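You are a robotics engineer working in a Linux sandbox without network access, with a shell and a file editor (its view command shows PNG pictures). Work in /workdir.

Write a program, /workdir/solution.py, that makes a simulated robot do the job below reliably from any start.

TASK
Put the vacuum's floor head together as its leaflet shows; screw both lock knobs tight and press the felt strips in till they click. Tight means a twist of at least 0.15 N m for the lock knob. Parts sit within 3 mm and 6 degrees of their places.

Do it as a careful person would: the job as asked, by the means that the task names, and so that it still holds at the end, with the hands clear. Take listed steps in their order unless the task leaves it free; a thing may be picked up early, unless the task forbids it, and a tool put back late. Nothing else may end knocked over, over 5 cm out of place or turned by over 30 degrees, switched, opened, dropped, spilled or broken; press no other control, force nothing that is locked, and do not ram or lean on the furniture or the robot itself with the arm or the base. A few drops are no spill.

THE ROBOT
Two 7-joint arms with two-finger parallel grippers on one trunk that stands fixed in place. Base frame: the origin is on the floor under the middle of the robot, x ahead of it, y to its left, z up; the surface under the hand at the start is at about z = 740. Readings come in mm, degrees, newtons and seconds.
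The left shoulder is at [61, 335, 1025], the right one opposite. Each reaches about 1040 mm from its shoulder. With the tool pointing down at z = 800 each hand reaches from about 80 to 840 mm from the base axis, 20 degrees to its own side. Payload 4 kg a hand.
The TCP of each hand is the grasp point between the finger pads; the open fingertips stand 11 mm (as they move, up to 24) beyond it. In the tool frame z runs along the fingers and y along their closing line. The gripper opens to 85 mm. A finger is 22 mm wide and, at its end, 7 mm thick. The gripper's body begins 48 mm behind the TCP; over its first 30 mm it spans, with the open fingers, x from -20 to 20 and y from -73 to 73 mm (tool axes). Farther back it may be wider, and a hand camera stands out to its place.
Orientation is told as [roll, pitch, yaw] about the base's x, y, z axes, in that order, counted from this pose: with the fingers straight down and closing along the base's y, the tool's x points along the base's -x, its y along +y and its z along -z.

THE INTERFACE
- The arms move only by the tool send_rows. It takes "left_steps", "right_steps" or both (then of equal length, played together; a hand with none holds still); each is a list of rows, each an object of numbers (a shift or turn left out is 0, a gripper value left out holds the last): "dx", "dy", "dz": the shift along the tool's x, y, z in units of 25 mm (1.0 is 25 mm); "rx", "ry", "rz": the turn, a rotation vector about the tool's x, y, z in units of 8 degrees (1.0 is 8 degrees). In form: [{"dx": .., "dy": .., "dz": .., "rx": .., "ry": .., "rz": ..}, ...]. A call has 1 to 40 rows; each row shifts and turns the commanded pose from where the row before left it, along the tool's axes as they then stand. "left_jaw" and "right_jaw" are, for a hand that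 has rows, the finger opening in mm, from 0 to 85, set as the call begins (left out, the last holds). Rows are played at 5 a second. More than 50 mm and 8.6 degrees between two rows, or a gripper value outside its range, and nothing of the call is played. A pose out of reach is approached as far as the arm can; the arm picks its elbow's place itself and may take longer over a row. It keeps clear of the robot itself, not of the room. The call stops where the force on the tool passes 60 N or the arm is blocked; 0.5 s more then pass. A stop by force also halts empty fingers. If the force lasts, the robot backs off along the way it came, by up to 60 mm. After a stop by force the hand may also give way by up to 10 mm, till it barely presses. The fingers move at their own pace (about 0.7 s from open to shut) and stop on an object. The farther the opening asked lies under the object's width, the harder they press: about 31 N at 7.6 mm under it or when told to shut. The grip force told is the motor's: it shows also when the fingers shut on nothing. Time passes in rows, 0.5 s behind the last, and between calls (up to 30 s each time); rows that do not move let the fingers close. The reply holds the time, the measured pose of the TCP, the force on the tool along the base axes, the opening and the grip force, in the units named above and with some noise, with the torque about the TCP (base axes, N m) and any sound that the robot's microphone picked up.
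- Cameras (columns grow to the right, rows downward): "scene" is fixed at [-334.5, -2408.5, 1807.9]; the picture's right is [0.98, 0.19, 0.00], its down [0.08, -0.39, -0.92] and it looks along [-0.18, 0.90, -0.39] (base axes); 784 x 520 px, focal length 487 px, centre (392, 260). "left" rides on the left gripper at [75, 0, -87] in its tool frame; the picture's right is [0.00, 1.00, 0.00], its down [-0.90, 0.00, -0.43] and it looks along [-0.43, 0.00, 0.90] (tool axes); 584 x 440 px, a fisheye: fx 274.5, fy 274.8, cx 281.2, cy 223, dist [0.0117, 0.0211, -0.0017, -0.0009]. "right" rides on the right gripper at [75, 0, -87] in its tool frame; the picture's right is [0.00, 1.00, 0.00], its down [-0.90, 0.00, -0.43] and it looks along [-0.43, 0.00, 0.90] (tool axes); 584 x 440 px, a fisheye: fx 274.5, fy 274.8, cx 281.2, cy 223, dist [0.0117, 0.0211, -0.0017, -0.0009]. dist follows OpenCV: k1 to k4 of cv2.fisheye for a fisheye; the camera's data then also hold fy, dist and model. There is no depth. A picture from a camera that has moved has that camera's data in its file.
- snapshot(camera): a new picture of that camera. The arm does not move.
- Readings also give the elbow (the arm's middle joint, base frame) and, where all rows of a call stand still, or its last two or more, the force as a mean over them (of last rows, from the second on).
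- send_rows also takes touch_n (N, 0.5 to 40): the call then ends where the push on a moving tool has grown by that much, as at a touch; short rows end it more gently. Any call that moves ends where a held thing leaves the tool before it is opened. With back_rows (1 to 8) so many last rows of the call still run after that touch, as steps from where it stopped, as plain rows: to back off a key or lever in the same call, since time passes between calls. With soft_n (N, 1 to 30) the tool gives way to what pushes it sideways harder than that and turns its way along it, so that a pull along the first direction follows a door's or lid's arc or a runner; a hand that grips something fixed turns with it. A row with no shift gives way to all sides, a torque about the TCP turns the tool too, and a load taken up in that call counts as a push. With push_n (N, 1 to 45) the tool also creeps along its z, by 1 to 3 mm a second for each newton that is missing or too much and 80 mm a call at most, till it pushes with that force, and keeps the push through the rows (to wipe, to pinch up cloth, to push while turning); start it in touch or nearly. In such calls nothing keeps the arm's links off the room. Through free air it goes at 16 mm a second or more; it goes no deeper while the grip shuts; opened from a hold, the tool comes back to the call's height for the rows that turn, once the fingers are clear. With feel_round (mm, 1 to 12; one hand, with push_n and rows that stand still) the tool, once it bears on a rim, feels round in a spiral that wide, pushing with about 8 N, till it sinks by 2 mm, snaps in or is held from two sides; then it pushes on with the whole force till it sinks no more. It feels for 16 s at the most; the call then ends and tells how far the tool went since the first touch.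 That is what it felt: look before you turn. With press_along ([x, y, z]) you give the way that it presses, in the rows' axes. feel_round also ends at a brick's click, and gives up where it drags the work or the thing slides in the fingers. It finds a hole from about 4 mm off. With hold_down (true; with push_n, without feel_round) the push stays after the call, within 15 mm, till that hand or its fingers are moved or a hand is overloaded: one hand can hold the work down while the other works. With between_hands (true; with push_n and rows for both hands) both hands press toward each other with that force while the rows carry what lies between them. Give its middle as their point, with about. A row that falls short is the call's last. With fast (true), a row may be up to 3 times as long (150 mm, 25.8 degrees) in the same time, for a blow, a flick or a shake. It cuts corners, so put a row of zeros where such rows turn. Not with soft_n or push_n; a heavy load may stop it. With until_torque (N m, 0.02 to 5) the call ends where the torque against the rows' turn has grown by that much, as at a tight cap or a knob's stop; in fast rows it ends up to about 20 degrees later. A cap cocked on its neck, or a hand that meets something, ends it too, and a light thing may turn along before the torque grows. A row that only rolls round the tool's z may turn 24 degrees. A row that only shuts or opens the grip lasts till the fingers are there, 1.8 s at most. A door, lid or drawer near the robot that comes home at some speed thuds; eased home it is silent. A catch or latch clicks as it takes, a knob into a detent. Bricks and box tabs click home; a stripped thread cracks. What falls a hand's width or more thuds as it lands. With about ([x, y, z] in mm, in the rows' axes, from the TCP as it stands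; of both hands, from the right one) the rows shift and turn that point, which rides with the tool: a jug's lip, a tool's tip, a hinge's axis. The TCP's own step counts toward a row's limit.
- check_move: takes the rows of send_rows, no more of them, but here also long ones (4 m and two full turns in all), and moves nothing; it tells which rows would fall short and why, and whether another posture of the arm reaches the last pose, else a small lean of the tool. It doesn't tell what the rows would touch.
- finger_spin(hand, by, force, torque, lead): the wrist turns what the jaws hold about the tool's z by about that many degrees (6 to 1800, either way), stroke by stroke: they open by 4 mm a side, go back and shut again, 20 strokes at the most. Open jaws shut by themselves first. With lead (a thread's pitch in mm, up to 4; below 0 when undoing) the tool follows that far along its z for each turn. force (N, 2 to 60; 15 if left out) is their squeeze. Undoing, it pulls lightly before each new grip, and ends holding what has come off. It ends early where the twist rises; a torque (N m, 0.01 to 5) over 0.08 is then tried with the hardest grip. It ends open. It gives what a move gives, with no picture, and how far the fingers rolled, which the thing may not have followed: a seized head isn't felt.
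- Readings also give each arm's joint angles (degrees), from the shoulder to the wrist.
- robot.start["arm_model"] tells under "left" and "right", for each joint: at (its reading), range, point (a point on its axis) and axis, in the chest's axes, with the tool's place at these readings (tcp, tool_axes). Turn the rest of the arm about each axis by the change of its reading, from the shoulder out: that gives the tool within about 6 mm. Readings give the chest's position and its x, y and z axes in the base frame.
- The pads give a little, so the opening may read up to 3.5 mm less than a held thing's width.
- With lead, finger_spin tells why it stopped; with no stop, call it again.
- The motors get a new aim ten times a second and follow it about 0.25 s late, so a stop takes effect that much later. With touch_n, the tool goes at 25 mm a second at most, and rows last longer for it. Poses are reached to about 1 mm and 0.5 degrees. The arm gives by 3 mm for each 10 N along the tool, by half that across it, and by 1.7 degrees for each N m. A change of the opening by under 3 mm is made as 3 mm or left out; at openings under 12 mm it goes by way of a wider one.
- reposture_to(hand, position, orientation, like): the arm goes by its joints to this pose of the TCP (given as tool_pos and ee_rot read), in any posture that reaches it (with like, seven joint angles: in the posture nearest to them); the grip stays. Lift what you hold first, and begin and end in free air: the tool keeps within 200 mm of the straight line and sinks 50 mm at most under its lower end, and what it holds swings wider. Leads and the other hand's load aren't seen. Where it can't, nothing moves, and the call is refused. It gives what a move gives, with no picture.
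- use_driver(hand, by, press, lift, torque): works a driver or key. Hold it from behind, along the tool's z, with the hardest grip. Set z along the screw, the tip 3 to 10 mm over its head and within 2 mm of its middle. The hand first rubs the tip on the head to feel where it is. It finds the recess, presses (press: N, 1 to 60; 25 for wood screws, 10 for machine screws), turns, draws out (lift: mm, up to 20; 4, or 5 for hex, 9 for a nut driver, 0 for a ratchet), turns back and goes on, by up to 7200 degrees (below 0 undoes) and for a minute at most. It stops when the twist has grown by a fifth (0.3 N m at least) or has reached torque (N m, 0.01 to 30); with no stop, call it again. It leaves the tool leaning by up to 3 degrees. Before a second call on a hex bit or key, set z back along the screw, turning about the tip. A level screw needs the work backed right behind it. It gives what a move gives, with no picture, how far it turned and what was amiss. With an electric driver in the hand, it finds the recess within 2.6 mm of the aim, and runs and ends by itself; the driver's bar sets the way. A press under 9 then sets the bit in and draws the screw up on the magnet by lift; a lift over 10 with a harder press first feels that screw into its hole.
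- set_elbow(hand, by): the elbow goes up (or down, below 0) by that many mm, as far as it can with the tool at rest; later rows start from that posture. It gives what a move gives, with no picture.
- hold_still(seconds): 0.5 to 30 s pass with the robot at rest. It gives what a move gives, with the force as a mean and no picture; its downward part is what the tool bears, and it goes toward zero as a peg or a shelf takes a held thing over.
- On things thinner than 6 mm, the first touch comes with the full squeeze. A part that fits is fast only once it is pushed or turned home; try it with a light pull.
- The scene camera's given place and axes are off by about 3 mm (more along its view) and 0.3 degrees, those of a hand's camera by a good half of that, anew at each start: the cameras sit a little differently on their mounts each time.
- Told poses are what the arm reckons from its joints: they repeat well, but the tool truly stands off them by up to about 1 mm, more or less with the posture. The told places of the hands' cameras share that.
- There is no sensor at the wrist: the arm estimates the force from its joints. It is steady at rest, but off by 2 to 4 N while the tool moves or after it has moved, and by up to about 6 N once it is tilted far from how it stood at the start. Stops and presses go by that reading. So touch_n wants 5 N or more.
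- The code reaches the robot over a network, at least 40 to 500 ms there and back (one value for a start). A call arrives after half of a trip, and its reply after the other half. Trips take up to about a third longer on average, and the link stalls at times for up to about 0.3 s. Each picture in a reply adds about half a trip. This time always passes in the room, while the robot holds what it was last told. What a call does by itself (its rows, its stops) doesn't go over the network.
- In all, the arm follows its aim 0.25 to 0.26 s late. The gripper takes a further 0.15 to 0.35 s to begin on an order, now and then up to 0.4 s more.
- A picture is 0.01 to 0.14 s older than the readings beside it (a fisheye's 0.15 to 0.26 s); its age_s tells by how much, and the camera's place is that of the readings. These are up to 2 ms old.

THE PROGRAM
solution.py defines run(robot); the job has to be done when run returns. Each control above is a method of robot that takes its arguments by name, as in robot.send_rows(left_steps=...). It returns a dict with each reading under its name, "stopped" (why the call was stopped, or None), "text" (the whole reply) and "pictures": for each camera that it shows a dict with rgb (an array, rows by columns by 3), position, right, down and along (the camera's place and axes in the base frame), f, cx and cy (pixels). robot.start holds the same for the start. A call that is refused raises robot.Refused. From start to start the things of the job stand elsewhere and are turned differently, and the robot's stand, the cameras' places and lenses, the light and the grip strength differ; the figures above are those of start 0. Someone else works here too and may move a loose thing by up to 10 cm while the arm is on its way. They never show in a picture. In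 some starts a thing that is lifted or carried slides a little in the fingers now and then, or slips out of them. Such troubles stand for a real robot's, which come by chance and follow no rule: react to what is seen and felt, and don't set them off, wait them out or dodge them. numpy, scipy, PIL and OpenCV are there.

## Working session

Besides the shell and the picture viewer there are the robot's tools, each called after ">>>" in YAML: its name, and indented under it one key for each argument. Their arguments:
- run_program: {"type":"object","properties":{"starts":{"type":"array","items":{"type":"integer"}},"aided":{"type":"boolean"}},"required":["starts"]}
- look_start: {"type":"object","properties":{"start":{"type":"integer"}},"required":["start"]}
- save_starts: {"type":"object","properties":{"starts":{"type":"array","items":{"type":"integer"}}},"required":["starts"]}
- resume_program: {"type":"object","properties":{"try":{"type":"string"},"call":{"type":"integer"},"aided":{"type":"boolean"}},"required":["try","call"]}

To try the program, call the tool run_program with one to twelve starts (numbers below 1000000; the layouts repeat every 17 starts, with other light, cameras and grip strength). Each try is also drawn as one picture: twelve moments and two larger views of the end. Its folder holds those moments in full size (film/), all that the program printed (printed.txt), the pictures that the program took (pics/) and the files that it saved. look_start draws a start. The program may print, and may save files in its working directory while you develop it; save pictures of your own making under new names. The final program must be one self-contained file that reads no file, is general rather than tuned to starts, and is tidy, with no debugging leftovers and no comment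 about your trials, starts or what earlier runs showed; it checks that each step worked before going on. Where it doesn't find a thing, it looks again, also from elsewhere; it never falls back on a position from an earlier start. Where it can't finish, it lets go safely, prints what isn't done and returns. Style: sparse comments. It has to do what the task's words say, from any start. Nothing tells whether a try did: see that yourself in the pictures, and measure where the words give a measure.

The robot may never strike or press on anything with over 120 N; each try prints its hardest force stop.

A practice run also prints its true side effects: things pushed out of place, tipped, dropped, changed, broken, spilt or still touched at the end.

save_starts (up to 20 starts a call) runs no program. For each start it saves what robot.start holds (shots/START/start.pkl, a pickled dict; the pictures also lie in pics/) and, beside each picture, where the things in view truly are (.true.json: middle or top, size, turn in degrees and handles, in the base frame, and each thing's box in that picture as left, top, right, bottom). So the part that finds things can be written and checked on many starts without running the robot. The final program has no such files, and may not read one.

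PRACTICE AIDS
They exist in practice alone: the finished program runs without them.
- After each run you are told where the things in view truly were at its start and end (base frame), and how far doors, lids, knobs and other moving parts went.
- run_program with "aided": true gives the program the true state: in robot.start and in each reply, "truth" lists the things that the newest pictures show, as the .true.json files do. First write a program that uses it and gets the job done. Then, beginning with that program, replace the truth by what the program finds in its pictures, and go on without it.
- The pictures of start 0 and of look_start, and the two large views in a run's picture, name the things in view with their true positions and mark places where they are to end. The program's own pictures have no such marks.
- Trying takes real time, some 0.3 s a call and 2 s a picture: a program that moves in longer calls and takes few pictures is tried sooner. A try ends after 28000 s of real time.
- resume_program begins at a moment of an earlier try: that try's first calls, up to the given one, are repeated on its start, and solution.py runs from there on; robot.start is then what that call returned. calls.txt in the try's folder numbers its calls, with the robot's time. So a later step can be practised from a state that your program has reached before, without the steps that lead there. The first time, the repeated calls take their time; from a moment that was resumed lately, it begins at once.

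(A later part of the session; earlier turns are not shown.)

```bash
cd /workdir/dev; cat src/40_find.py src/50_arm.py
```

```text
# Finding things

EDGE_WORTH = 12


def twists(vs):
    poses = np.tile(np.eye(4), (len(vs), 1, 1))
    poses[:, :3, :3], poses[:, :3, 3] = Rotation.from_rotvec(vs[:, 3:], degrees=True).as_matrix(), vs[:, :3]
    return poses


class Evidence:
    """The colour maps of a shape round a place, with what other bodies hide there blanked out."""

    def __init__(self, shape, place, views, others, board=None, reach=15):
        self.shape, self.others, self.views, self.maps = shape, others, [], []
        self.names, self.index = np.unique(shape.skin_sample[3], return_inverse=True)
        for view in views:
            uv = np.dstack(np.meshgrid(*(np.arange(0, n, 2) for n in view.open.shape[::-1])))
            sight = place - view.eye
            rays = view.coarse_rays @ view.pose[:3, :3].T
            near = (rays @ unit(sight) > np.cos(np.arctan((shape.radius + reach) / norm(sight))))
            near &= view.open[::2, ::2] > 0
            if near.sum() < 20:
                continue
            near[near] = ~view.hidden(view.at_height(uv[near], place[2]), others)
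            if board is not None:
                near[near] = apply(inv(board), view.at_height(uv[near], board[2, 3] + TABLE.hi[2]))[:, 0] > TABLE.lo[0]
            near = cv2.erode(cv2.resize(near.astype(np.uint8), view.open.shape[::-1]), np.ones((2, 2)))
            self.views.append(view)
            self.maps.append(np.array([view.odds(name) * near for name in self.names]))

    def match(self, poses):
        """For each pose: a score from colours and edges, the share of right colours, and the area in view."""
        points, normals, areas, _, seen = self.shape.skin_sample
        creases, ways, lengths = self.shape.edge_sample
        world = np.float32(apply(poses, np.vstack([points, creases, creases + ways])))
        colour, edges, whole = np.zeros(len(poses)), np.zeros(len(poses)), np.full(len(poses), 1e-6)
        for view, maps in zip(self.views, self.maps):
            eye = np.einsum('nij,ni->nj', poses[:, :3, :3], view.eye - poses[:, :3, 3])
            side = ((eye - self.shape.middle) @ DIRECTIONS.T).argmax(1)
            sight = np.float32(eye[:, None] - points)
            weight = np.maximum((sight * normals).sum(2), 0) / norm(sight, axis=2) ** 3 * areas * seen[side]
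            weight *= view.focal[0] ** 2
            on_skin, on_edge, ahead = np.split(view.project(world), [len(points), len(points) + len(creases)], 1)
            values = maps[(self.index, *view.pixels(on_skin))]
            colour += (weight * values).sum(1)
            whole += (weight * (values != 0)).sum(1)
            way = (ahead - on_edge) @ np.array([1, -1j], np.complex64)
            along = (view.grain[view.pixels(on_edge)] * way * way).real / (np.abs(way) + 1e-6)
            edges += ((along - 0.25 * np.abs(way)) * lengths[side]).sum(1)
        return colour + EDGE_WORTH * edges, colour / whole, whole

    def middle(self, place):
        """Where the rays through the middle of the colour patch meet."""
        guess = place
        for _ in range(4):
            matrix = np.diag([1e-3, 1e-3, 0.15])
            vector = matrix @ guess
            for view, maps in zip(self.views, self.maps):
                rows, columns = np.nonzero(maps[list(self.names).index(self.shape.solids[0].colour)] > 0.3)
                rays = view.rays(np.c_[columns, rows])
                rays = rays[norm(np.cross(rays, place - view.eye), axis=1) < self.shape.radius]
                if len(rays) > 10:
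                    across = np.eye(3) - np.outer(*[unit(rays.mean(0))] * 2)
                    matrix, vector = matrix + across, vector + across @ view.eye
            place = np.linalg.solve(matrix, vector)
        return place

    def sift(self, pose, slack, about=None, rounds=7):
        """Improves the pose by drawing poses round it and keeping the best."""
        about = shift(*apply(pose, self.shape.middle)) if about is None else about
        rng, mean, root = np.random.default_rng(0), np.zeros(6), np.diag(np.array(slack, float))
        for _ in range(rounds):
            vs = mean + rng.standard_normal((70, 6)) @ root.T
            score, _, whole = self.match(about @ twists(vs) @ inv(about) @ pose)
            best = vs[np.argsort(0.002 * whole.mean() * ((vs / slack) ** 2).sum(1) - score)[:12]]
            root = np.linalg.cholesky(0.7 * (best - mean).T @ (best - mean) / 12 + 0.15 * root @ root.T)
            mean = best.mean(0)
        return about @ twist(mean) @ inv(about) @ pose


Finding = namedtuple('Finding', 'pose colour edges score')


def finding(evidence, pose, slack, about=None):
    """Refines a pose by colours, then by edges."""
    about = shift(*apply(pose, evidence.shape.middle)) if about is None else about
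    pose, support = fit(Body(evidence.shape, pose), evidence.views, evidence.others, slack, (2, 1.4, 1, 0.8, 0.8),
                        about, evidence.sift(pose, slack, about))
    (score,), (colour,), _ = evidence.match(pose[None])
    return Finding(pose, colour, support, score)


def search(shape, place, views, others, board, floor):
    """The best pose of a thing that lies near the place, whichever way up. floor gives the height under points."""
    middle = Evidence(shape, place, views, others, board).middle(place)
    evidence = Evidence(shape, middle, views, others, board)
    found = []
    for ups, flat, count in [([up], True, 3) for up in np.vstack([np.eye(3), 1e-4 - np.eye(3)])] + [
            (DIRECTIONS[:30], False, 8), (DIRECTIONS[30::2], False, 6)]:
        poses = np.array([shift(*centre) @ turn(Z, yaw) @ swing(up, Z) @ shift(*-shape.middle)
                          for up in ups for yaw in range(0, 360, 15) for centre in (middle, place)[:1 + flat]])
        if flat:
            poses[:, 2, 3] += floor(place) - apply(poses, shape.skin)[:, :, 2].min(1)
        slack = (4, 4, 0.6, 0.3, 0.3, 10) if flat else (4, 4, 4, 12, 12, 12)
        tried = []
        for k in np.argsort(-evidence.match(poses)[0]):
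            if all(np.hypot(*apart(shape, poses[k], other) * (4, 1)) > 28 for other in tried):
                tried.append(poses[k])
                found.append((finding(evidence, poses[k], slack), flat))
                if len(tried) == count:
                    break
    most = max(max(f.score for f, _ in found), 1)

    def merit(f, flat):
        skin = apply(f.pose, shape.skin)
        afloat = abs((floor(skin) - skin[:, 2]).max())
        return (0.7 * f.score / most + 1.2 * f.edges + 0.04 * flat + 0.08 * (upright(shape, f.pose)[2, 2] > 0.55)
                - 0.02 * min(max(afloat - 2, 0), 8))

    best = max(found, key=lambda entry: merit(*entry))[0]
    return refine(evidence, best.pose)


def refine(evidence, pose):
    """Fits a thing anew near a known pose; what is nearly level is taken to lie level."""
    shape = evidence.shape
    pose = upright(shape, pose)
    up = max(np.vstack([np.eye(3), -np.eye(3)]) @ pose[:3, :3].T, key=lambda way: way[2])
    if angle(up, Z) < 7:
        middle = shift(*apply(pose, shape.middle))
        found = finding(evidence, middle @ swing(up, Z) @ inv(middle) @ pose, (2, 2, 0.5, 0.2, 0.2, 4))
    else:
        found = finding(evidence, pose, (2, 2, 2, 5, 5, 5))
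    return found._replace(pose=upright(shape, found.pose))


def best_views(place, views, count):
    """Near views of a place, from different sides."""
    views, chosen = [v for v in views if v.shows(place + 12 * np.vstack([np.eye(3), -np.eye(3)])).all()], []
    while views and len(chosen) < count:
        chosen.append(min(views, key=lambda v: norm(v.eye - place) * (1 + angle(v.eye - place, Z) ** 2 / 6000) * (
            1 + sum(max(0, 1 - angle(v.eye - place, c.eye - place) / 25) for c in chosen))))
        views.remove(chosen[-1])
    return chosen


def twins(shape):
    """The turns that leave a shape looking the same, besides spinning a round one."""
    half_turns = {MOTOR: [Y], BLOCK: [Z], FELT: [Z], KNOB: [X], IDLER: [Z], ROLLER: [Z], WHEEL: [Z]}.get(shape, [])
    return [np.eye(4)] + [shift(*shape.middle) @ turn(axis, 180) @ shift(*-shape.middle) for axis in half_turns]


SPIN_AXIS = {KNOB: Z, IDLER: Y, ROLLER: Y, WHEEL: Y, BRUSH: Y}


def nearest_twin(shape, pose, other):
    """The pose that looks the same and is turned least from the other one."""
    poses = [pose @ twin for twin in twins(shape)]
    if shape in SPIN_AXIS:
        axis = SPIN_AXIS[shape]
        poses = [frame((swing(other[:3, :3] @ axis, p[:3, :3] @ axis) @ other)[:3, :3], p[:3, 3]) for p in poses]
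    return max(poses, key=lambda p: np.trace(p[:3, :3].T @ other[:3, :3]))


def upright(shape, pose):
    pose = max((pose @ twin for twin in twins(shape)), key=lambda p: p[2, 2] + 1e-3 * p[1, 1])
    if SPIN_AXIS.get(shape) is Y:
        pose = nearest_twin(shape, pose, turn(Z, heading(pose[:3, 1]) - 90))
    return pose


def apart(shape, a, b):
    """Distance and angle between two poses of a shape."""
    a = nearest_twin(shape, a, b)
    return np.array([norm(apply(a, shape.middle) - apply(b, shape.middle)), norm(untwist(inv(a) @ b)[3:])])


def spots(shape, views, others, grid, count):
    """The places on a level grid where the pictures agree most on a patch of the shape's colours."""
    points, total, seen = grid.reshape(-1, 3), 0, 0.7
    for view in views:
        open_ = view.shows(points) & (norm(points - view.eye, axis=1) < 430)
        open_[open_] = ~view.hidden(points[open_], others)
        odds = view.odds(shape.solids[0].colour)
        total = total + open_ * (odds[view.pixels(view.project(points))] + 1) / 2
        seen = seen + open_
    share = (total / seen).reshape(grid.shape[:2]).astype(np.float32)
    cell = norm(grid[0, 1] - grid[0, 0])
    patch = cv2.GaussianBlur(share, (0, 0), 5 / cell) - cv2.GaussianBlur(share, (0, 0), shape.radius / cell)
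    peaks = np.argwhere((patch == cv2.dilate(patch, np.ones((7, 7)))) & (patch > 0.06))
    return [grid[i, j] for i, j in sorted(peaks, key=lambda p: -patch[tuple(p)])[:count]]


# The arms

STILL = {'dx': 0.0}
KNOB_TORQUE, KNOB_PITCH = 0.25, 1.0


class Arm:
    def __init__(self, robot, side):
        self.robot, self.side = robot, side
        self.out = 1 if side == 'left' else -1
        start = robot.start
        model = start['arm_model'][side]
        joints = np.array(model['point']) @ np.array(start['chest axes']) + start['chest position']
        self.shoulder = joints[1]
        self.upper, self.fore = norm(joints[3] - joints[1]), norm(joints[5] - joints[3])
        self.hand = norm(np.subtract(model['tcp'], model['point'][5]))
        self.mount, self.offset, self.clicked = np.eye(4), np.zeros(3), False
        self.wood = wood_tint(start['pictures'][side]['rgb'])
        self.read(start)
        self.aim, self.lag = self.pose, np.zeros(6)
        self.camera = inv(self.pose) @ camera_pose(start['pictures'][side])
        self.first_view = self.view(start)

    def read(self, reply):
        self.reply = reply
        roll, pitch, yaw = reply[self.side + '_ee_rot']
        position = reply[self.side + '_tool_pos'] + self.offset
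        self.pose = shift(*position) @ turn(Z, yaw) @ turn(Y, pitch) @ turn(X, roll) @ DOWN
        self.gap = reply[self.side + '_finger_gap']
        self.squeeze = reply[self.side + '_finger_force']
        self.force = np.array(reply[self.side + '_ft_force'], float)
        self.torque = np.array(reply[self.side + '_ft_torque'], float)
        self.last_joint = reply[self.side + '_joint angles'][6]
        self.clicked |= re.search('heard:.*(snap|click)', reply['text']) is not None
        return reply

    def wrist(self, tools):
        """Stretch of the arm (1 is straight), bend and roll of the wrist, with the elbow up."""
        line = tools[..., :3, 3] - self.hand * tools[..., :3, 2] - self.shoulder
        length = norm(line, axis=-1, keepdims=True).clip(150, self.upper + self.fore - 0.01)
        way = unit(line)
        up = unit(Z - way * way[..., 2:])
        along = (self.upper ** 2 - self.fore ** 2 + length ** 2) / (2 * length)
        rise = np.sqrt(np.maximum(self.upper ** 2 - along ** 2, 0))
        elbow = along * way + rise * unit(up + 0.2 * self.out * np.cross(up, way))
        forearm = np.einsum('...i,...ij->...j', unit(line - elbow), tools[..., :3, :3])
        return norm(line, axis=-1) / (self.upper + self.fore), angle(forearm, Z), -heading(forearm.T)

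    def strain(self, tools):
        """Grows toward the limits of the arm; below 1 the pose is within them."""
        stretch, bend, roll = self.wrist(tools)
        ahead = tools[..., 0, 3] - self.hand * np.maximum(tools[..., 0, 2], 0)
        return np.max([(stretch - 0.89) / 0.1, (0.52 - stretch) / 0.15, (bend - 92) / 18, (35 - bend) / 22,
                       (abs(roll) - 125) / 38, (270 - ahead) / 130], axis=0).clip(0)

    def eased(self, tool):
        """The pose, leaning toward the shoulder as much as it takes to reach it."""
        axis = unit(np.cross(tool[:3, 3] - self.shoulder, Z))
        for lean in range(0, 40, 3):
            leaning = turned(tool, turn(axis, lean))
            if self.wrist(leaning)[0] < 0.985:
                break
        return leaning

    def send(self, rows, jaw=None, **options):
        if jaw is not None:
            options[self.side + '_jaw'] = float(np.clip(jaw, 0, 85))
        return self.read(self.robot.send_rows(**{self.side + '_steps': rows}, **options))

    def play(self, poses, jaw=None, **options):
        """Runs through the poses, a row each. Returns why it stopped early, if it did."""
        for first in range(0, len(poses), 40):
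            chain = [self.aim] + poses[first:first + 40]
            steps = [untwist(inv(a) @ b) / (25, 25, 25, 8, 8, 8) for a, b in zip(chain, chain[1:])]
            reply = self.send([dict(zip(('dx', 'dy', 'dz', 'rx', 'ry', 'rz'), map(float, s))) for s in steps],
                              jaw, **options)
            self.aim = chain[-1]
            if reply['stopped']:
                way = unit(chain[-1][:3, 3] - chain[0][:3, 3])
                self.aim = shift(*way * (way @ (self.pose - self.aim)[:3, 3])) @ self.aim
            miss = untwist(inv(self.aim) @ self.pose)
            if norm(miss[:3]) > 4 or norm(miss[3:]) > 2.5 or 'measured one' in (reply['stopped'] or ''):
                self.aim = self.pose
            if reply['stopped']:
                return reply['stopped']
        return None

    @staticmethod
    def between(a, b, step):
        """Poses along the straight line from a to b."""
        offset, rotation = b[:3, 3] - a[:3, 3], untwist(b @ inv(a))[3:]
        n = int(np.ceil(max(norm(offset) / step, norm(rotation) / 8, 1e-3)))
        return [shift(*offset * k / n) @ turned(a, turn(rotation, k / n)) for k in range(1, n + 1)]

    def move(self, goal, step=20, jaw=None, **options):
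        return self.play(self.between(self.aim, goal, step), jaw, **options)

    def route(self, a, b, step):
        """Poses from a to b, rolling the way round that the last joint allows."""
        (yaw_a, lean_a), (yaw_b, lean_b) = yaw_and_lean(a), yaw_and_lean(b)
        roll = self.wrist(a)[2]
        roll += 360 * round((self.out * self.last_joint - roll) / 360)

        def poses(by):
            n = int(np.ceil(max(norm(b[:3, 3] - a[:3, 3]) / step, np.hypot(by, norm(lean_b - lean_a)) / 7.5, 1)))
            return [tool_pose(a[:3, 3] + (b - a)[:3, 3] * t, yaw_a + by * t, lean_a + (lean_b - lean_a) * t)
                    for t in np.arange(1, n + 1) / n]

        def final_roll(path):
            return abs(np.unwrap([roll] + [self.wrist(p)[2] for p in path], period=360)[-1])

        return min((poses(wrap(yaw_b - yaw_a) + k) for k in (0, -360, 360)), key=final_roll)

    def travel(self, goal, height, jaw=None, step=35):
        """Up to the height, across and down to the goal."""
        over = [self.eased(shift(z=max(0, height - p[2, 3])) @ p) for p in (self.aim, goal)]
        if norm((goal - self.aim)[:2, 3]) < 3 and norm(untwist(inv(goal) @ self.aim)[3:]) < 3:
            path = self.between(self.aim, goal, 20)
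        else:
            path = (self.between(self.aim, over[0], 25) + self.route(*over, step) + self.between(over[1], goal, 20))
        stopped = self.play(path + [goal], jaw)
        miss = untwist(inv(goal) @ self.pose)
        if not stopped and (norm(miss[:3]) > 4 or norm(miss[3:]) > 2.5):
            self.reposture(over[1])
            stopped = self.move(goal)
            miss = untwist(inv(goal) @ self.pose)
        if stopped or norm(miss[:3]) > 4 or norm(miss[3:]) > 2.5:
            raise Trouble(f'the {self.side} hand did not get there: {stopped or "out of reach"}')
        self.lag = np.zeros(6)

    def reposture(self, goal):
        roll, pitch, yaw = Rotation.from_matrix((goal @ DOWN)[:3, :3]).as_euler('xyz', degrees=True)
        try:
            self.read(self.robot.reposture_to(hand=self.side, position=(goal[:3, 3] - self.offset).tolist(),
                                              orientation=[float(roll), float(pitch), float(yaw)]))
        except self.robot.Refused as refusal:
            raise Trouble(f'the {self.side} hand cannot get there: {refusal}') from None
        self.aim = self.pose

    def jaws(self, opening):
        self.send([STILL] * 5, opening)

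    def view(self, reply):
        picture = reply['pictures'][self.side]
        told = shift(*self.offset) @ camera_pose(picture)
        return View(picture, told, told @ inv(self.camera), self.gap, self.mount, self.wood)

    def holds(self, width):
        return -3.5 < self.gap - width < 2 and self.squeeze > 5

    def spin(self, degrees):
        self.read(self.robot.finger_spin(hand=self.side, by=degrees, torque=KNOB_TORQUE,
                                         lead=KNOB_PITCH if degrees > 0 else -KNOB_PITCH))
        self.aim = self.pose
        return self.reply['fingers rolled'], self.reply['stopped'] or ''

    def look(self, rest=1.0):
        self.read(self.robot.hold_still(seconds=rest))
        return self.view(self.robot.snapshot(camera=self.side))

    def close_in(self, poses, **options):
        """Goes through the poses one by one, making up at each for the miss at the last."""
        for pose in poses:
            stopped = self.move(pose @ twist(self.lag), 8, **options)
            if stopped:
                return stopped
            self.lag += 0.7 * untwist(inv(self.pose) @ pose)
        return None

    def viewpoint(self, target, roll, distance, slant=20, lean=(0, 0)):
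        """A pose from which the camera sees the target, with about this roll of the wrist."""
        spot = self.camera[:3, 3] + distance * np.array([-np.sin(np.radians(slant)), 0, np.cos(np.radians(slant))])
        outward = target - self.shoulder
        tool = tool_pose(target, heading(outward) + 180 - roll) @ turn(X, lean[0]) @ turn(Y, lean[1])
        axis = unit(np.cross(outward, Z))
        poses = [turned(tool, turn(axis, extra)) @ shift(*-spot) for extra in (0, 5, -5, 10, -10, 16, -16, 22, 28, 35)]
        return next((p for p in poses if self.strain(p) < 0.9), min(poses, key=self.strain))
```

```bash
cd /workdir/dev; cat src/60_grips.py; sed -n 1,260p src/70_job.py
```

```text
# Grips

Grip = namedtuple('Grip', 'axis width point depth cost feel', defaults=[0])
GRIPS = {
    THROAT: [Grip(Y, 37.8, (10, 0, 22), 5, 0), Grip(Z, 34.8, (12, 0, 17.4), 5, 0.5)],
    MOTOR: [Grip(X, 25.4, (0, 0, 11), 3, 0), Grip(Z, 19.6, (0, 0, 10), 4, 0.5)],
    BLOCK: [Grip(X, 22, (0, y, 31), 3.5, 0) for y in (-2.5, -0.5, 0.5, 2.5)] + [
        Grip(X, 22, (0, 0, 21), 3, 0.2), Grip(Y, 12, (0, 0, 21), 5, 0.2)],
    IDLER: [Grip(Y, 5.8, (-6, 0, 0), -4.8, 0, 1.2), Grip(X, 23.5, (0, 0, 0), 3, 0.5)],
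    BRUSH: [Grip(X, 34, (0, 0, 0), 7, 0)],
    WHEEL: [Grip(Y, 13.8, (0, 0, 0), -8, 0), Grip(X, 47.6, (0, 0, 0), 4, 0.5)],
    ROLLER: [Grip(Y, 19.8, (0, 0, 0), -4.5, 0, 1.6), Grip(X, 19.6, (0, 0, 0), 4, 0.5)],
    PLATE: [Grip(X, 7.6, (17, 0, 9), 4, 0)],
    KNOB: [Grip(X, 25.4, (0, 0, 6.5), 4, 0)],
    FELT: [Grip(X, 11.7, (0, 0, 6), 3, 0), Grip(Y, 59.7, (0, 0, 4.7), 3, 0.5), Grip(Z, 9.5, (0, 0, 4.7), 3, 0.5)],
}
Hold = namedtuple('Hold', 'tool width cost feel')
Plan = namedtuple('Plan', 'arm hold opening pick target')


@lru_cache(maxsize=None)
def holds(shape):
    """The ways to hold a shape: poses of the tool in the shape's frame."""
    found = []
    for grip, lean, short in itertools.product(
            GRIPS[shape], [0, 5, -5, 10, -10, 16, -16, 23, -23] + list(range(30, 331, 15)), (0, 1.5, 3.5, 6)):
        if lean and grip.axis is SPIN_AXIS.get(shape):
            continue
        along = apply(turn(grip.axis, lean), X if grip.axis is Z else -Z)
        tip = tip_depth(grip.width)
        tool = frame(np.c_[np.cross(grip.axis, along), grip.axis, along], grip.point + (grip.depth - short - tip) * along)
        skin = apply(inv(tool), shape.skin)
        pressed = ((abs(skin[:, 0]) < 11) & (skin[:, 2] < tip) & (abs(shape.normals @ grip.axis) > 0.85)
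                   & (abs(abs(skin[:, 1]) - grip.width / 2) < (5 if shape is BRUSH else 1.5)))
        area = shape.areas[pressed].sum() / 2
        if area > 25 and gripper(round(grip.width + 3)).distance(apply(inv(tool), shape.surface)).min() > 0.8:
            cost = grip.cost + 0.12 * short + 20 / area
            found += [Hold(tool @ turn(Z, flip), grip.width, cost, grip.feel) for flip in (0, 180)]
    return found


def variants(shape, pose):
    """The poses in which a shape looks the same as in this one, and a small cost for each."""
    spins = range(0, 360, 15) if shape in SPIN_AXIS else [0]
    options = [(pose @ twin @ turn(SPIN_AXIS.get(shape, Z), spin), (k > 0) + (spin > 0))
               for k, twin in enumerate(twins(shape)[:1 if shape in (KNOB, MOTOR) else 2]) for spin in spins]
    return np.array([p for p, _ in options]), np.array([c for _, c in options]) * (0.6 if SPIN_AXIS.get(shape) is Y else 0)


def tilt(tools):
    return angle(tools[..., :3, 2], -Z)


def clearance(tool, gap, bodies):
    """How near the hand comes to any of the bodies, in mm, up to 10."""
    hand, least = gripper(round(gap)), 10
    for shape, pose in bodies:
        relative = inv(tool) @ pose
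        if hand.distance(apply(relative, [shape.middle]))[0] < shape.radius + least:
            points = apply(relative, shape.surface)
            points = points[((points > hand.lo - least) & (points < hand.hi + least)).all(1)]
            least = min(least, shape.distance(apply(inv(relative), hand.corners)).min(),
                        hand.distance(points).min(initial=10))
    return least


def crowding(room):
    return np.inf if room < 0.6 else 1.5 / room


def best_plan(arm_costs, body, targets, target_costs, others, steepest, skews=(0,)):
    """The best way to take a thing and set it down at one of the targets, or None."""
    shape = body.shape
    sources, source_costs = variants(shape, body.pose)

    def ranked(arm, tools, costs):
        strain, steep = arm.strain(tools), tilt(tools)
        costs = np.where((strain < 1) & (steep < steepest), costs + 1.5 * strain ** 2 + steep / 25 + (steep / 40) ** 2, np.inf)
        return [(costs[k], tools[k], k) for k in np.argsort(costs)[:6] if costs[k] < np.inf]

    options = []
    for hold in holds(shape):
        tip = shift(z=tip_depth(hold.width) - 5)
        picks = np.concatenate([sources @ hold.tool @ tip @ turn(X, skew) @ inv(tip) for skew in skews])
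        pick_costs = np.concatenate([source_costs + (skew / 12) ** 2 for skew in skews])
        if tilt(picks).min() < steepest and tilt(targets @ hold.tool).min() < steepest:
            for arm, arm_cost in arm_costs.items():
                ends = ranked(arm, picks, pick_costs + arm_cost), ranked(arm, targets @ hold.tool, target_costs)
                if all(ends):
                    options.append((hold.cost + ends[0][0][0] + ends[1][0][0], arm, hold, *ends))
    best, least = None, np.inf
    for bound, arm, hold, picks, places in sorted(options, key=lambda option: option[0])[:150]:
        if bound + 0.6 > least:
            break
        pick_cost, opening, pick = min(
            ((cost + crowding(min(clearance(tool, hold.width + extra, others),
                                  clearance(tool, hold.width + extra, [body]) + 1)), hold.width + extra, tool)
             for cost, tool, _ in picks[:3] for extra in ((6,) if hold.feel else (6, 10, 16, 24))),
            key=lambda entry: entry[0])
        if hold.cost + pick_cost + places[0][0] < least:
            place_cost, k = min((cost + crowding(clearance(tool, hold.width + 4, others)), k) for cost, tool, k in places)
            if hold.cost + pick_cost + place_cost < least:
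                best, least = Plan(arm, hold, opening, pick, targets[k]), hold.cost + pick_cost + place_cost
    return best


# The job

Step = namedtuple('Step', 'name shape seats entry rest', defaults=[0])
STEPS = [
    Step('suction throat', THROAT, [shift(33, 0, 4)], 7),
    Step('brush motor', MOTOR, [shift(25, -62, 16.5)], 7),
    Step('idler gear', IDLER, [shift(6.5, -94, 26.5)], 7),
    Step('bearing block', BLOCK, [shift(-18, y, 4) for y in (-110, 110)], 13),
    Step('brush roll', BRUSH, [shift(-18, 0, 26.5)], 17),
    Step('rear wheel', WHEEL, [shift(90, y, 34.8) for y in (-38, 38)], 7),
    Step('front roller', ROLLER, [shift(-50, y, 36.6) for y in (-70, 70)], 7),
    Step('sole plate', PLATE, [shift(0, 0, 40)], 15),
    Step('lock knob', KNOB, [shift(48, y, 43) for y in (-100, 100)], 12, 6.7),
    Step('felt strip', FELT, [shift(17, y, 43) for y in (-58, 58)], 5, 1.6),
]
CRADLES = {IDLER: [shift(-117, -330, 18)], BRUSH: [shift(118, -278, 22)], PLATE: [shift(25, 278, 12)],
           WHEEL: [shift(-37, y, 25) for y in (-195, -260)], ROLLER: [shift(-117, y, 18) for y in (-195, -260)]}
CLEAR_HEIGHT = 72


class Part:
    def __init__(self, step):
        self.step, self.shape, self.name = step, step.shape, step.name
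        self.pose = self.held = self.width = self.seat = self.last_seen = None


def convincing(found):
    return found.edges > 0.6 and found.colour > 0.4


def lies_level(shape, pose):
    return angle(upright(shape, pose)[:3, 2], Z) < 4


class Missing(Trouble):
    """A thing is nowhere to be seen."""


class Job:
    def __init__(self, robot):
        self.robot = robot
        self.arms = [Arm(robot, 'left'), Arm(robot, 'right')]
        self.parts = [Part(step) for step in STEPS for _ in step.seats]
        self.shell = self.board = self.working = None

    # What is where

    def body(self, part):
        return Body(part.shape, part.pose if part.seat is None else self.shell @ part.seat)

    def things(self, *but):
        return [Body(SHELL, self.shell)] + [
            self.body(part) for part in self.parts if part.pose is not None and part not in but]

    def obstacles(self, *but):
        return self.things(*but) + [Body(shape, self.board) for shape in (BOARD, TABLE, LEAFLET)]

    def closed(self):
        return any(part.shape is PLATE and part.seat is not None for part in self.parts)

    def grid(self):
        """Points just over the board and the table round it."""
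        grid = apply(self.board, np.dstack([*np.mgrid[-200:260:4, -500:500:4], np.zeros((115, 250))]))
        grid[..., 2] = self.floor(grid) + 6
        return grid

    def floor(self, points):
        """The height of what a thing would rest on there."""
        height = self.board[2, 3] + TABLE.hi[2]
        slabs = [(self.board, solid.lo, solid.hi) for solid in BOARD.solids[:2]] + [(self.shell, (-64, -125), (64, 125, 4))]
        if self.closed():
            slabs.append((self.shell, (-64, -125), (64, 125, 43)))
        for pose, lo, hi in slabs:
            local = apply(inv(pose), points)[..., :2]
            height = np.where(((local > lo[:2]) & (local < hi[:2])).all(-1), pose[2, 3] + hi[2], height)
        return height

    # Looking

    def use(self, arm):
        """Gives the work to this arm and takes the other one out of its way."""
        if self.working is not arm:
            for other in self.arms:
                if other is not arm:
                    self.park(other)
            self.working = arm
        return arm

    def park(self, arm):
        arm.travel(tool_pose((380, arm.out * 430, 1020), 90 * arm.out), self.height(arm) + 60)

    def height(self, arm):
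        return self.shell[2, 3] + CLEAR_HEIGHT + 30

    def view_of(self, arm, target, roll, distance, slant=20, lean=(0, 0)):
        goal = self.use(arm).viewpoint(target, roll, distance, slant, lean)
        goal = shift(z=max(0, self.height(arm) - 15 - goal[2, 3])) @ goal
        arm.travel(goal, self.height(arm), jaw=85)
        return arm.look()

    def nearest_arm(self, place):
        return min(self.arms, key=lambda arm: abs(norm((place - arm.shoulder)[:2]) - 480) - 60 * (arm is self.working))

    def find_shell(self):
        views = [arm.first_view for arm in self.arms]
        for arm, x in itertools.product(self.arms, (400, 600, 0)):
            grid = np.dstack([*np.mgrid[250:900:8, -450:450:8], np.full((82, 113), 780)])
            for place in spots(SHELL, views, [], grid, 2):
                evidence = Evidence(SHELL, place, views, [], reach=80)
                poses = np.array([shift(*place[:2], 751) @ turn(Z, yaw) for yaw in range(0, 360, 10)])
                pose = evidence.sift(poses[evidence.match(poses)[0].argmax()], (25, 25, 1, 0.1, 0.1, 8), rounds=10)
                found = finding(evidence, pose, (4, 4, 2, 0.1, 0.1, 2))
                if found.colour > 0.6:
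                    self.shell = self.board = level(found.pose)
                    return
            if x:
                arm.travel(arm.viewpoint(np.array([x, arm.out * 120, 750]), -arm.out * 90, 380, 10), 1000)
                views.append(arm.look())
        raise Trouble('the shell was not found')

    def calibrate(self, arm):
        """Measures how the hand's camera sits, and makes both arms agree on where the shell is."""
        sweep = ((140, (0, 0)), (90, (18, 0)), (30, (0, -20)), (-30, (0, 18)), (-90, (18, 0)), (-140, (-15, -15)))
        views = [self.view_of(arm, apply(self.shell, (10, 0, 27)), arm.out * roll, 215, 15, lean) for roll, lean in sweep]
        shell, arm.mount, support = max((calibrate(views, self.shell @ shift(*nudge)) for nudge in (
            (0, 0, 0), (2, 2, 0), (-2, -2, 0))), key=lambda result: result[2])
        if support < 0.4:
            raise Trouble(f'the {arm.side} camera could not be calibrated')
        if arm is self.arms[0]:
            self.shell = self.board = level(shell)
        arm.offset = (self.shell - shell)[:3, 3]
        arm.aim, arm.pose = shift(*arm.offset) @ arm.aim, shift(*arm.offset) @ arm.pose
        for view in views:
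            view.told = shift(*arm.offset) @ view.told
            view.set_mount(arm.mount)
        note('calibrated', arm.side, untwist(arm.mount), arm.offset, support, self.shell)
        spot = tool_pose(apply(self.shell, (-25, 0, 4 + tip_depth(0))), 180)
        arm.travel(shift(z=12) @ spot, self.height(arm), jaw=0)
        arm.move(shift(z=-6) @ spot, 1, touch_n=6)
        note('floor touch', (arm.pose - spot)[2, 3], arm.force, (arm.pose[2, 3] - arm.offset[2] - tip_depth(0)))
        return views

    def sweep(self, arm, extra_roll=0):
        stops = ((-90, 60, -135), (-90, 300, -135), (110, 300, -135), (110, 300, 0), (-90, 300, 0), (-90, 60, 0))
        return [self.view_of(arm, apply(self.board, (x, arm.out * y, 0)), arm.out * (roll + extra_roll), 280, 8) for x, y, roll in stops]

    def by_leaflet(self, place):
        x, y, _ = apply(inv(self.board), place)
        return x > LEAFLET.lo[0] and abs(y) < LEAFLET.hi[1]

    def credible(self, part, found):
        least = 0.62 if self.by_leaflet(apply(found.pose, part.shape.middle)) else 0.48
        return (found.edges > least and found.colour > 0.15 and found.edges + 0.5 * found.colour > 0.72
                and not self.taken(part, found.pose))

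    def likely_places(self, part, views, count):
        places = spots(part.shape, views, self.things(), self.grid(), 20)
        places = [place for place in places if not self.taken(part, shift(*place - part.shape.middle))]
        return sorted(places, key=self.by_leaflet)[:count]

    def find(self, parts, views):
        """Looks in the pictures for these like parts: in their cradles, then where their colour shows."""
        shape, missing = parts[0].shape, list(parts)

        def candidates():
            for pose in (self.board @ cradle for cradle in CRADLES.get(shape, [])):
                yield refine(self.evidence(parts[0], pose, best_views(pose[:3, 3], views, 3)), pose)
            for place in self.likely_places(missing[0], views, len(missing) + 3):
                near = best_views(place, views, 3)
                if near and not self.taken(missing[0], shift(*place - shape.middle)):
                    yield search(shape, place, near, self.things(), self.board, self.floor)

        doubtful = []
        for found in candidates():
            note('candidate', parts[0], found.pose, found[1:])
            if convincing(found) and self.credible(missing[0], found):
                missing.pop(0).pose = found.pose
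                if not missing:
                    return
            else:
                doubtful.append(found)
        for found in sorted(doubtful, key=lambda found: -found.edges):
            if missing and self.credible(missing[0], found):
                missing.pop(0).pose = found.pose

    def taken(self, part, pose):
        """Does another part lie where this one would be?"""
        middle = apply(pose, [part.shape.middle])
        return any(shape.distance(apply(inv(other), middle))[0] < 3 or (
            shape is part.shape and apart(shape, other, pose)[0] < 10) for shape, other in self.things(part)[1:])

    def evidence(self, part, pose, views):
        return Evidence(part.shape, apply(pose, part.shape.middle), views, self.things(part), self.board)

    def survey(self):
        self.find_shell()
        views = []
        for arm in self.arms:
            views += self.calibrate(arm) + self.sweep(arm)
        for step in sorted(STEPS, key=lambda step: (step.shape not in CRADLES, step.shape in (MOTOR, BLOCK))):
            self.find([part for part in self.parts if part.step is step], views)

    def close_views(self, arm, place, rolls, distance=170):
        rolls = sorted(rolls, key=lambda roll: abs(roll - arm.wrist(arm.pose)[2]))
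        return [self.view_of(arm, place, roll, distance, 22) for roll in rolls]

    def inspect(self, arm, part, place):
        """Looks at a place from close by and sets the part's pose, or None if it is not there."""
        views, found = self.close_views(arm, place, (-60, 60)), None
        if part.pose is not None:
            found = refine(self.evidence(part, part.pose, views), part.pose)
            note('refined', part, found.pose, found[1:])
        if found is None or not convincing(found) or not lies_level(part.shape, found.pose):
            views += self.close_views(arm, place, (150,))
            found = search(part.shape, place, views, self.things(part), self.board, self.floor)
            note('searched', part, found.pose, found[1:])
        part.pose = found.pose if self.credible(part, found) else None
        if part.pose is not None:
            part.last_seen = apply(part.pose, part.shape.middle)

    def hunt(self, part):
        """Looks for a part whose place is not known: round where it was last, then everywhere, twice."""
        for attempt in range(part.last_seen is None, 3):
            if attempt == 0:
                views = self.close_views(self.nearest_arm(part.last_seen), part.last_seen, (-120, 0, 120), 270)
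            else:
                views = [view for arm in self.arms for view in self.sweep(arm, 130 * (attempt - 1))]
            for place in self.likely_places(part, views, 3):
                self.inspect(self.nearest_arm(place), part, place)
                if part.pose is not None:
                    return
        raise Missing(f'the {part.name} was not found')

    def follow_shell(self, view, *others):
        """The shell lies loose on its mat, so it is measured anew in each near picture."""
        shape = CLOSED_SHELL if self.closed() else SHELL
        others = [*others, *(self.body(part) for part in self.parts if part.seat is not None and part.shape is not PLATE)]
        about = frame(origin=view.at_height(view.centre, self.shell[2, 3] + 30))
        pose, support = fit(Body(shape, self.shell), [view], others, (3, 3, 0.7, 0.12, 0.12, 1.5),
                            (5, 4, 3, 2, 1.4, 1, 0.8, 0.8), about)
        note('shell', untwist(inv(self.shell) @ pose), support, pose)
        if support > 0.3:
            self.shell = about @ swing(pose[:3, 2], Z) @ inv(about) @ pose
        return support > 0.3

    # Taking and putting

    def take(self, part, plan):
        arm, hold = self.use(plan.arm), plan.hold
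        tips = apply(plan.pick, (0, 0, tip_depth(plan.opening)))[2]
        standoff = max(25, (self.shell[2, 3] + 58 - tips) / -plan.pick[2, 2])
        arm.travel(arm.eased(plan.pick @ shift(z=-standoff)), self.height(arm), jaw=85)
        view = arm.look()
        evidence = self.evidence(part, part.pose, [view])
        pose, edges = fit(self.body(part), [view], evidence.others, (2, 2, 0.4, 0.5, 0.5, 2))
        colour = evidence.match(pose[None])[1][0]
        note('before grip', part, pose, colour, edges, apart(part.shape, pose, part.pose))
        if evidence.views and (edges < 0.3 or colour < 0 or apart(part.shape, pose, part.pose)[0] > 4):
            raise Trouble(f'the {part.name} is no longer where it was')
        pick = pose @ inv(part.pose) @ plan.pick
```

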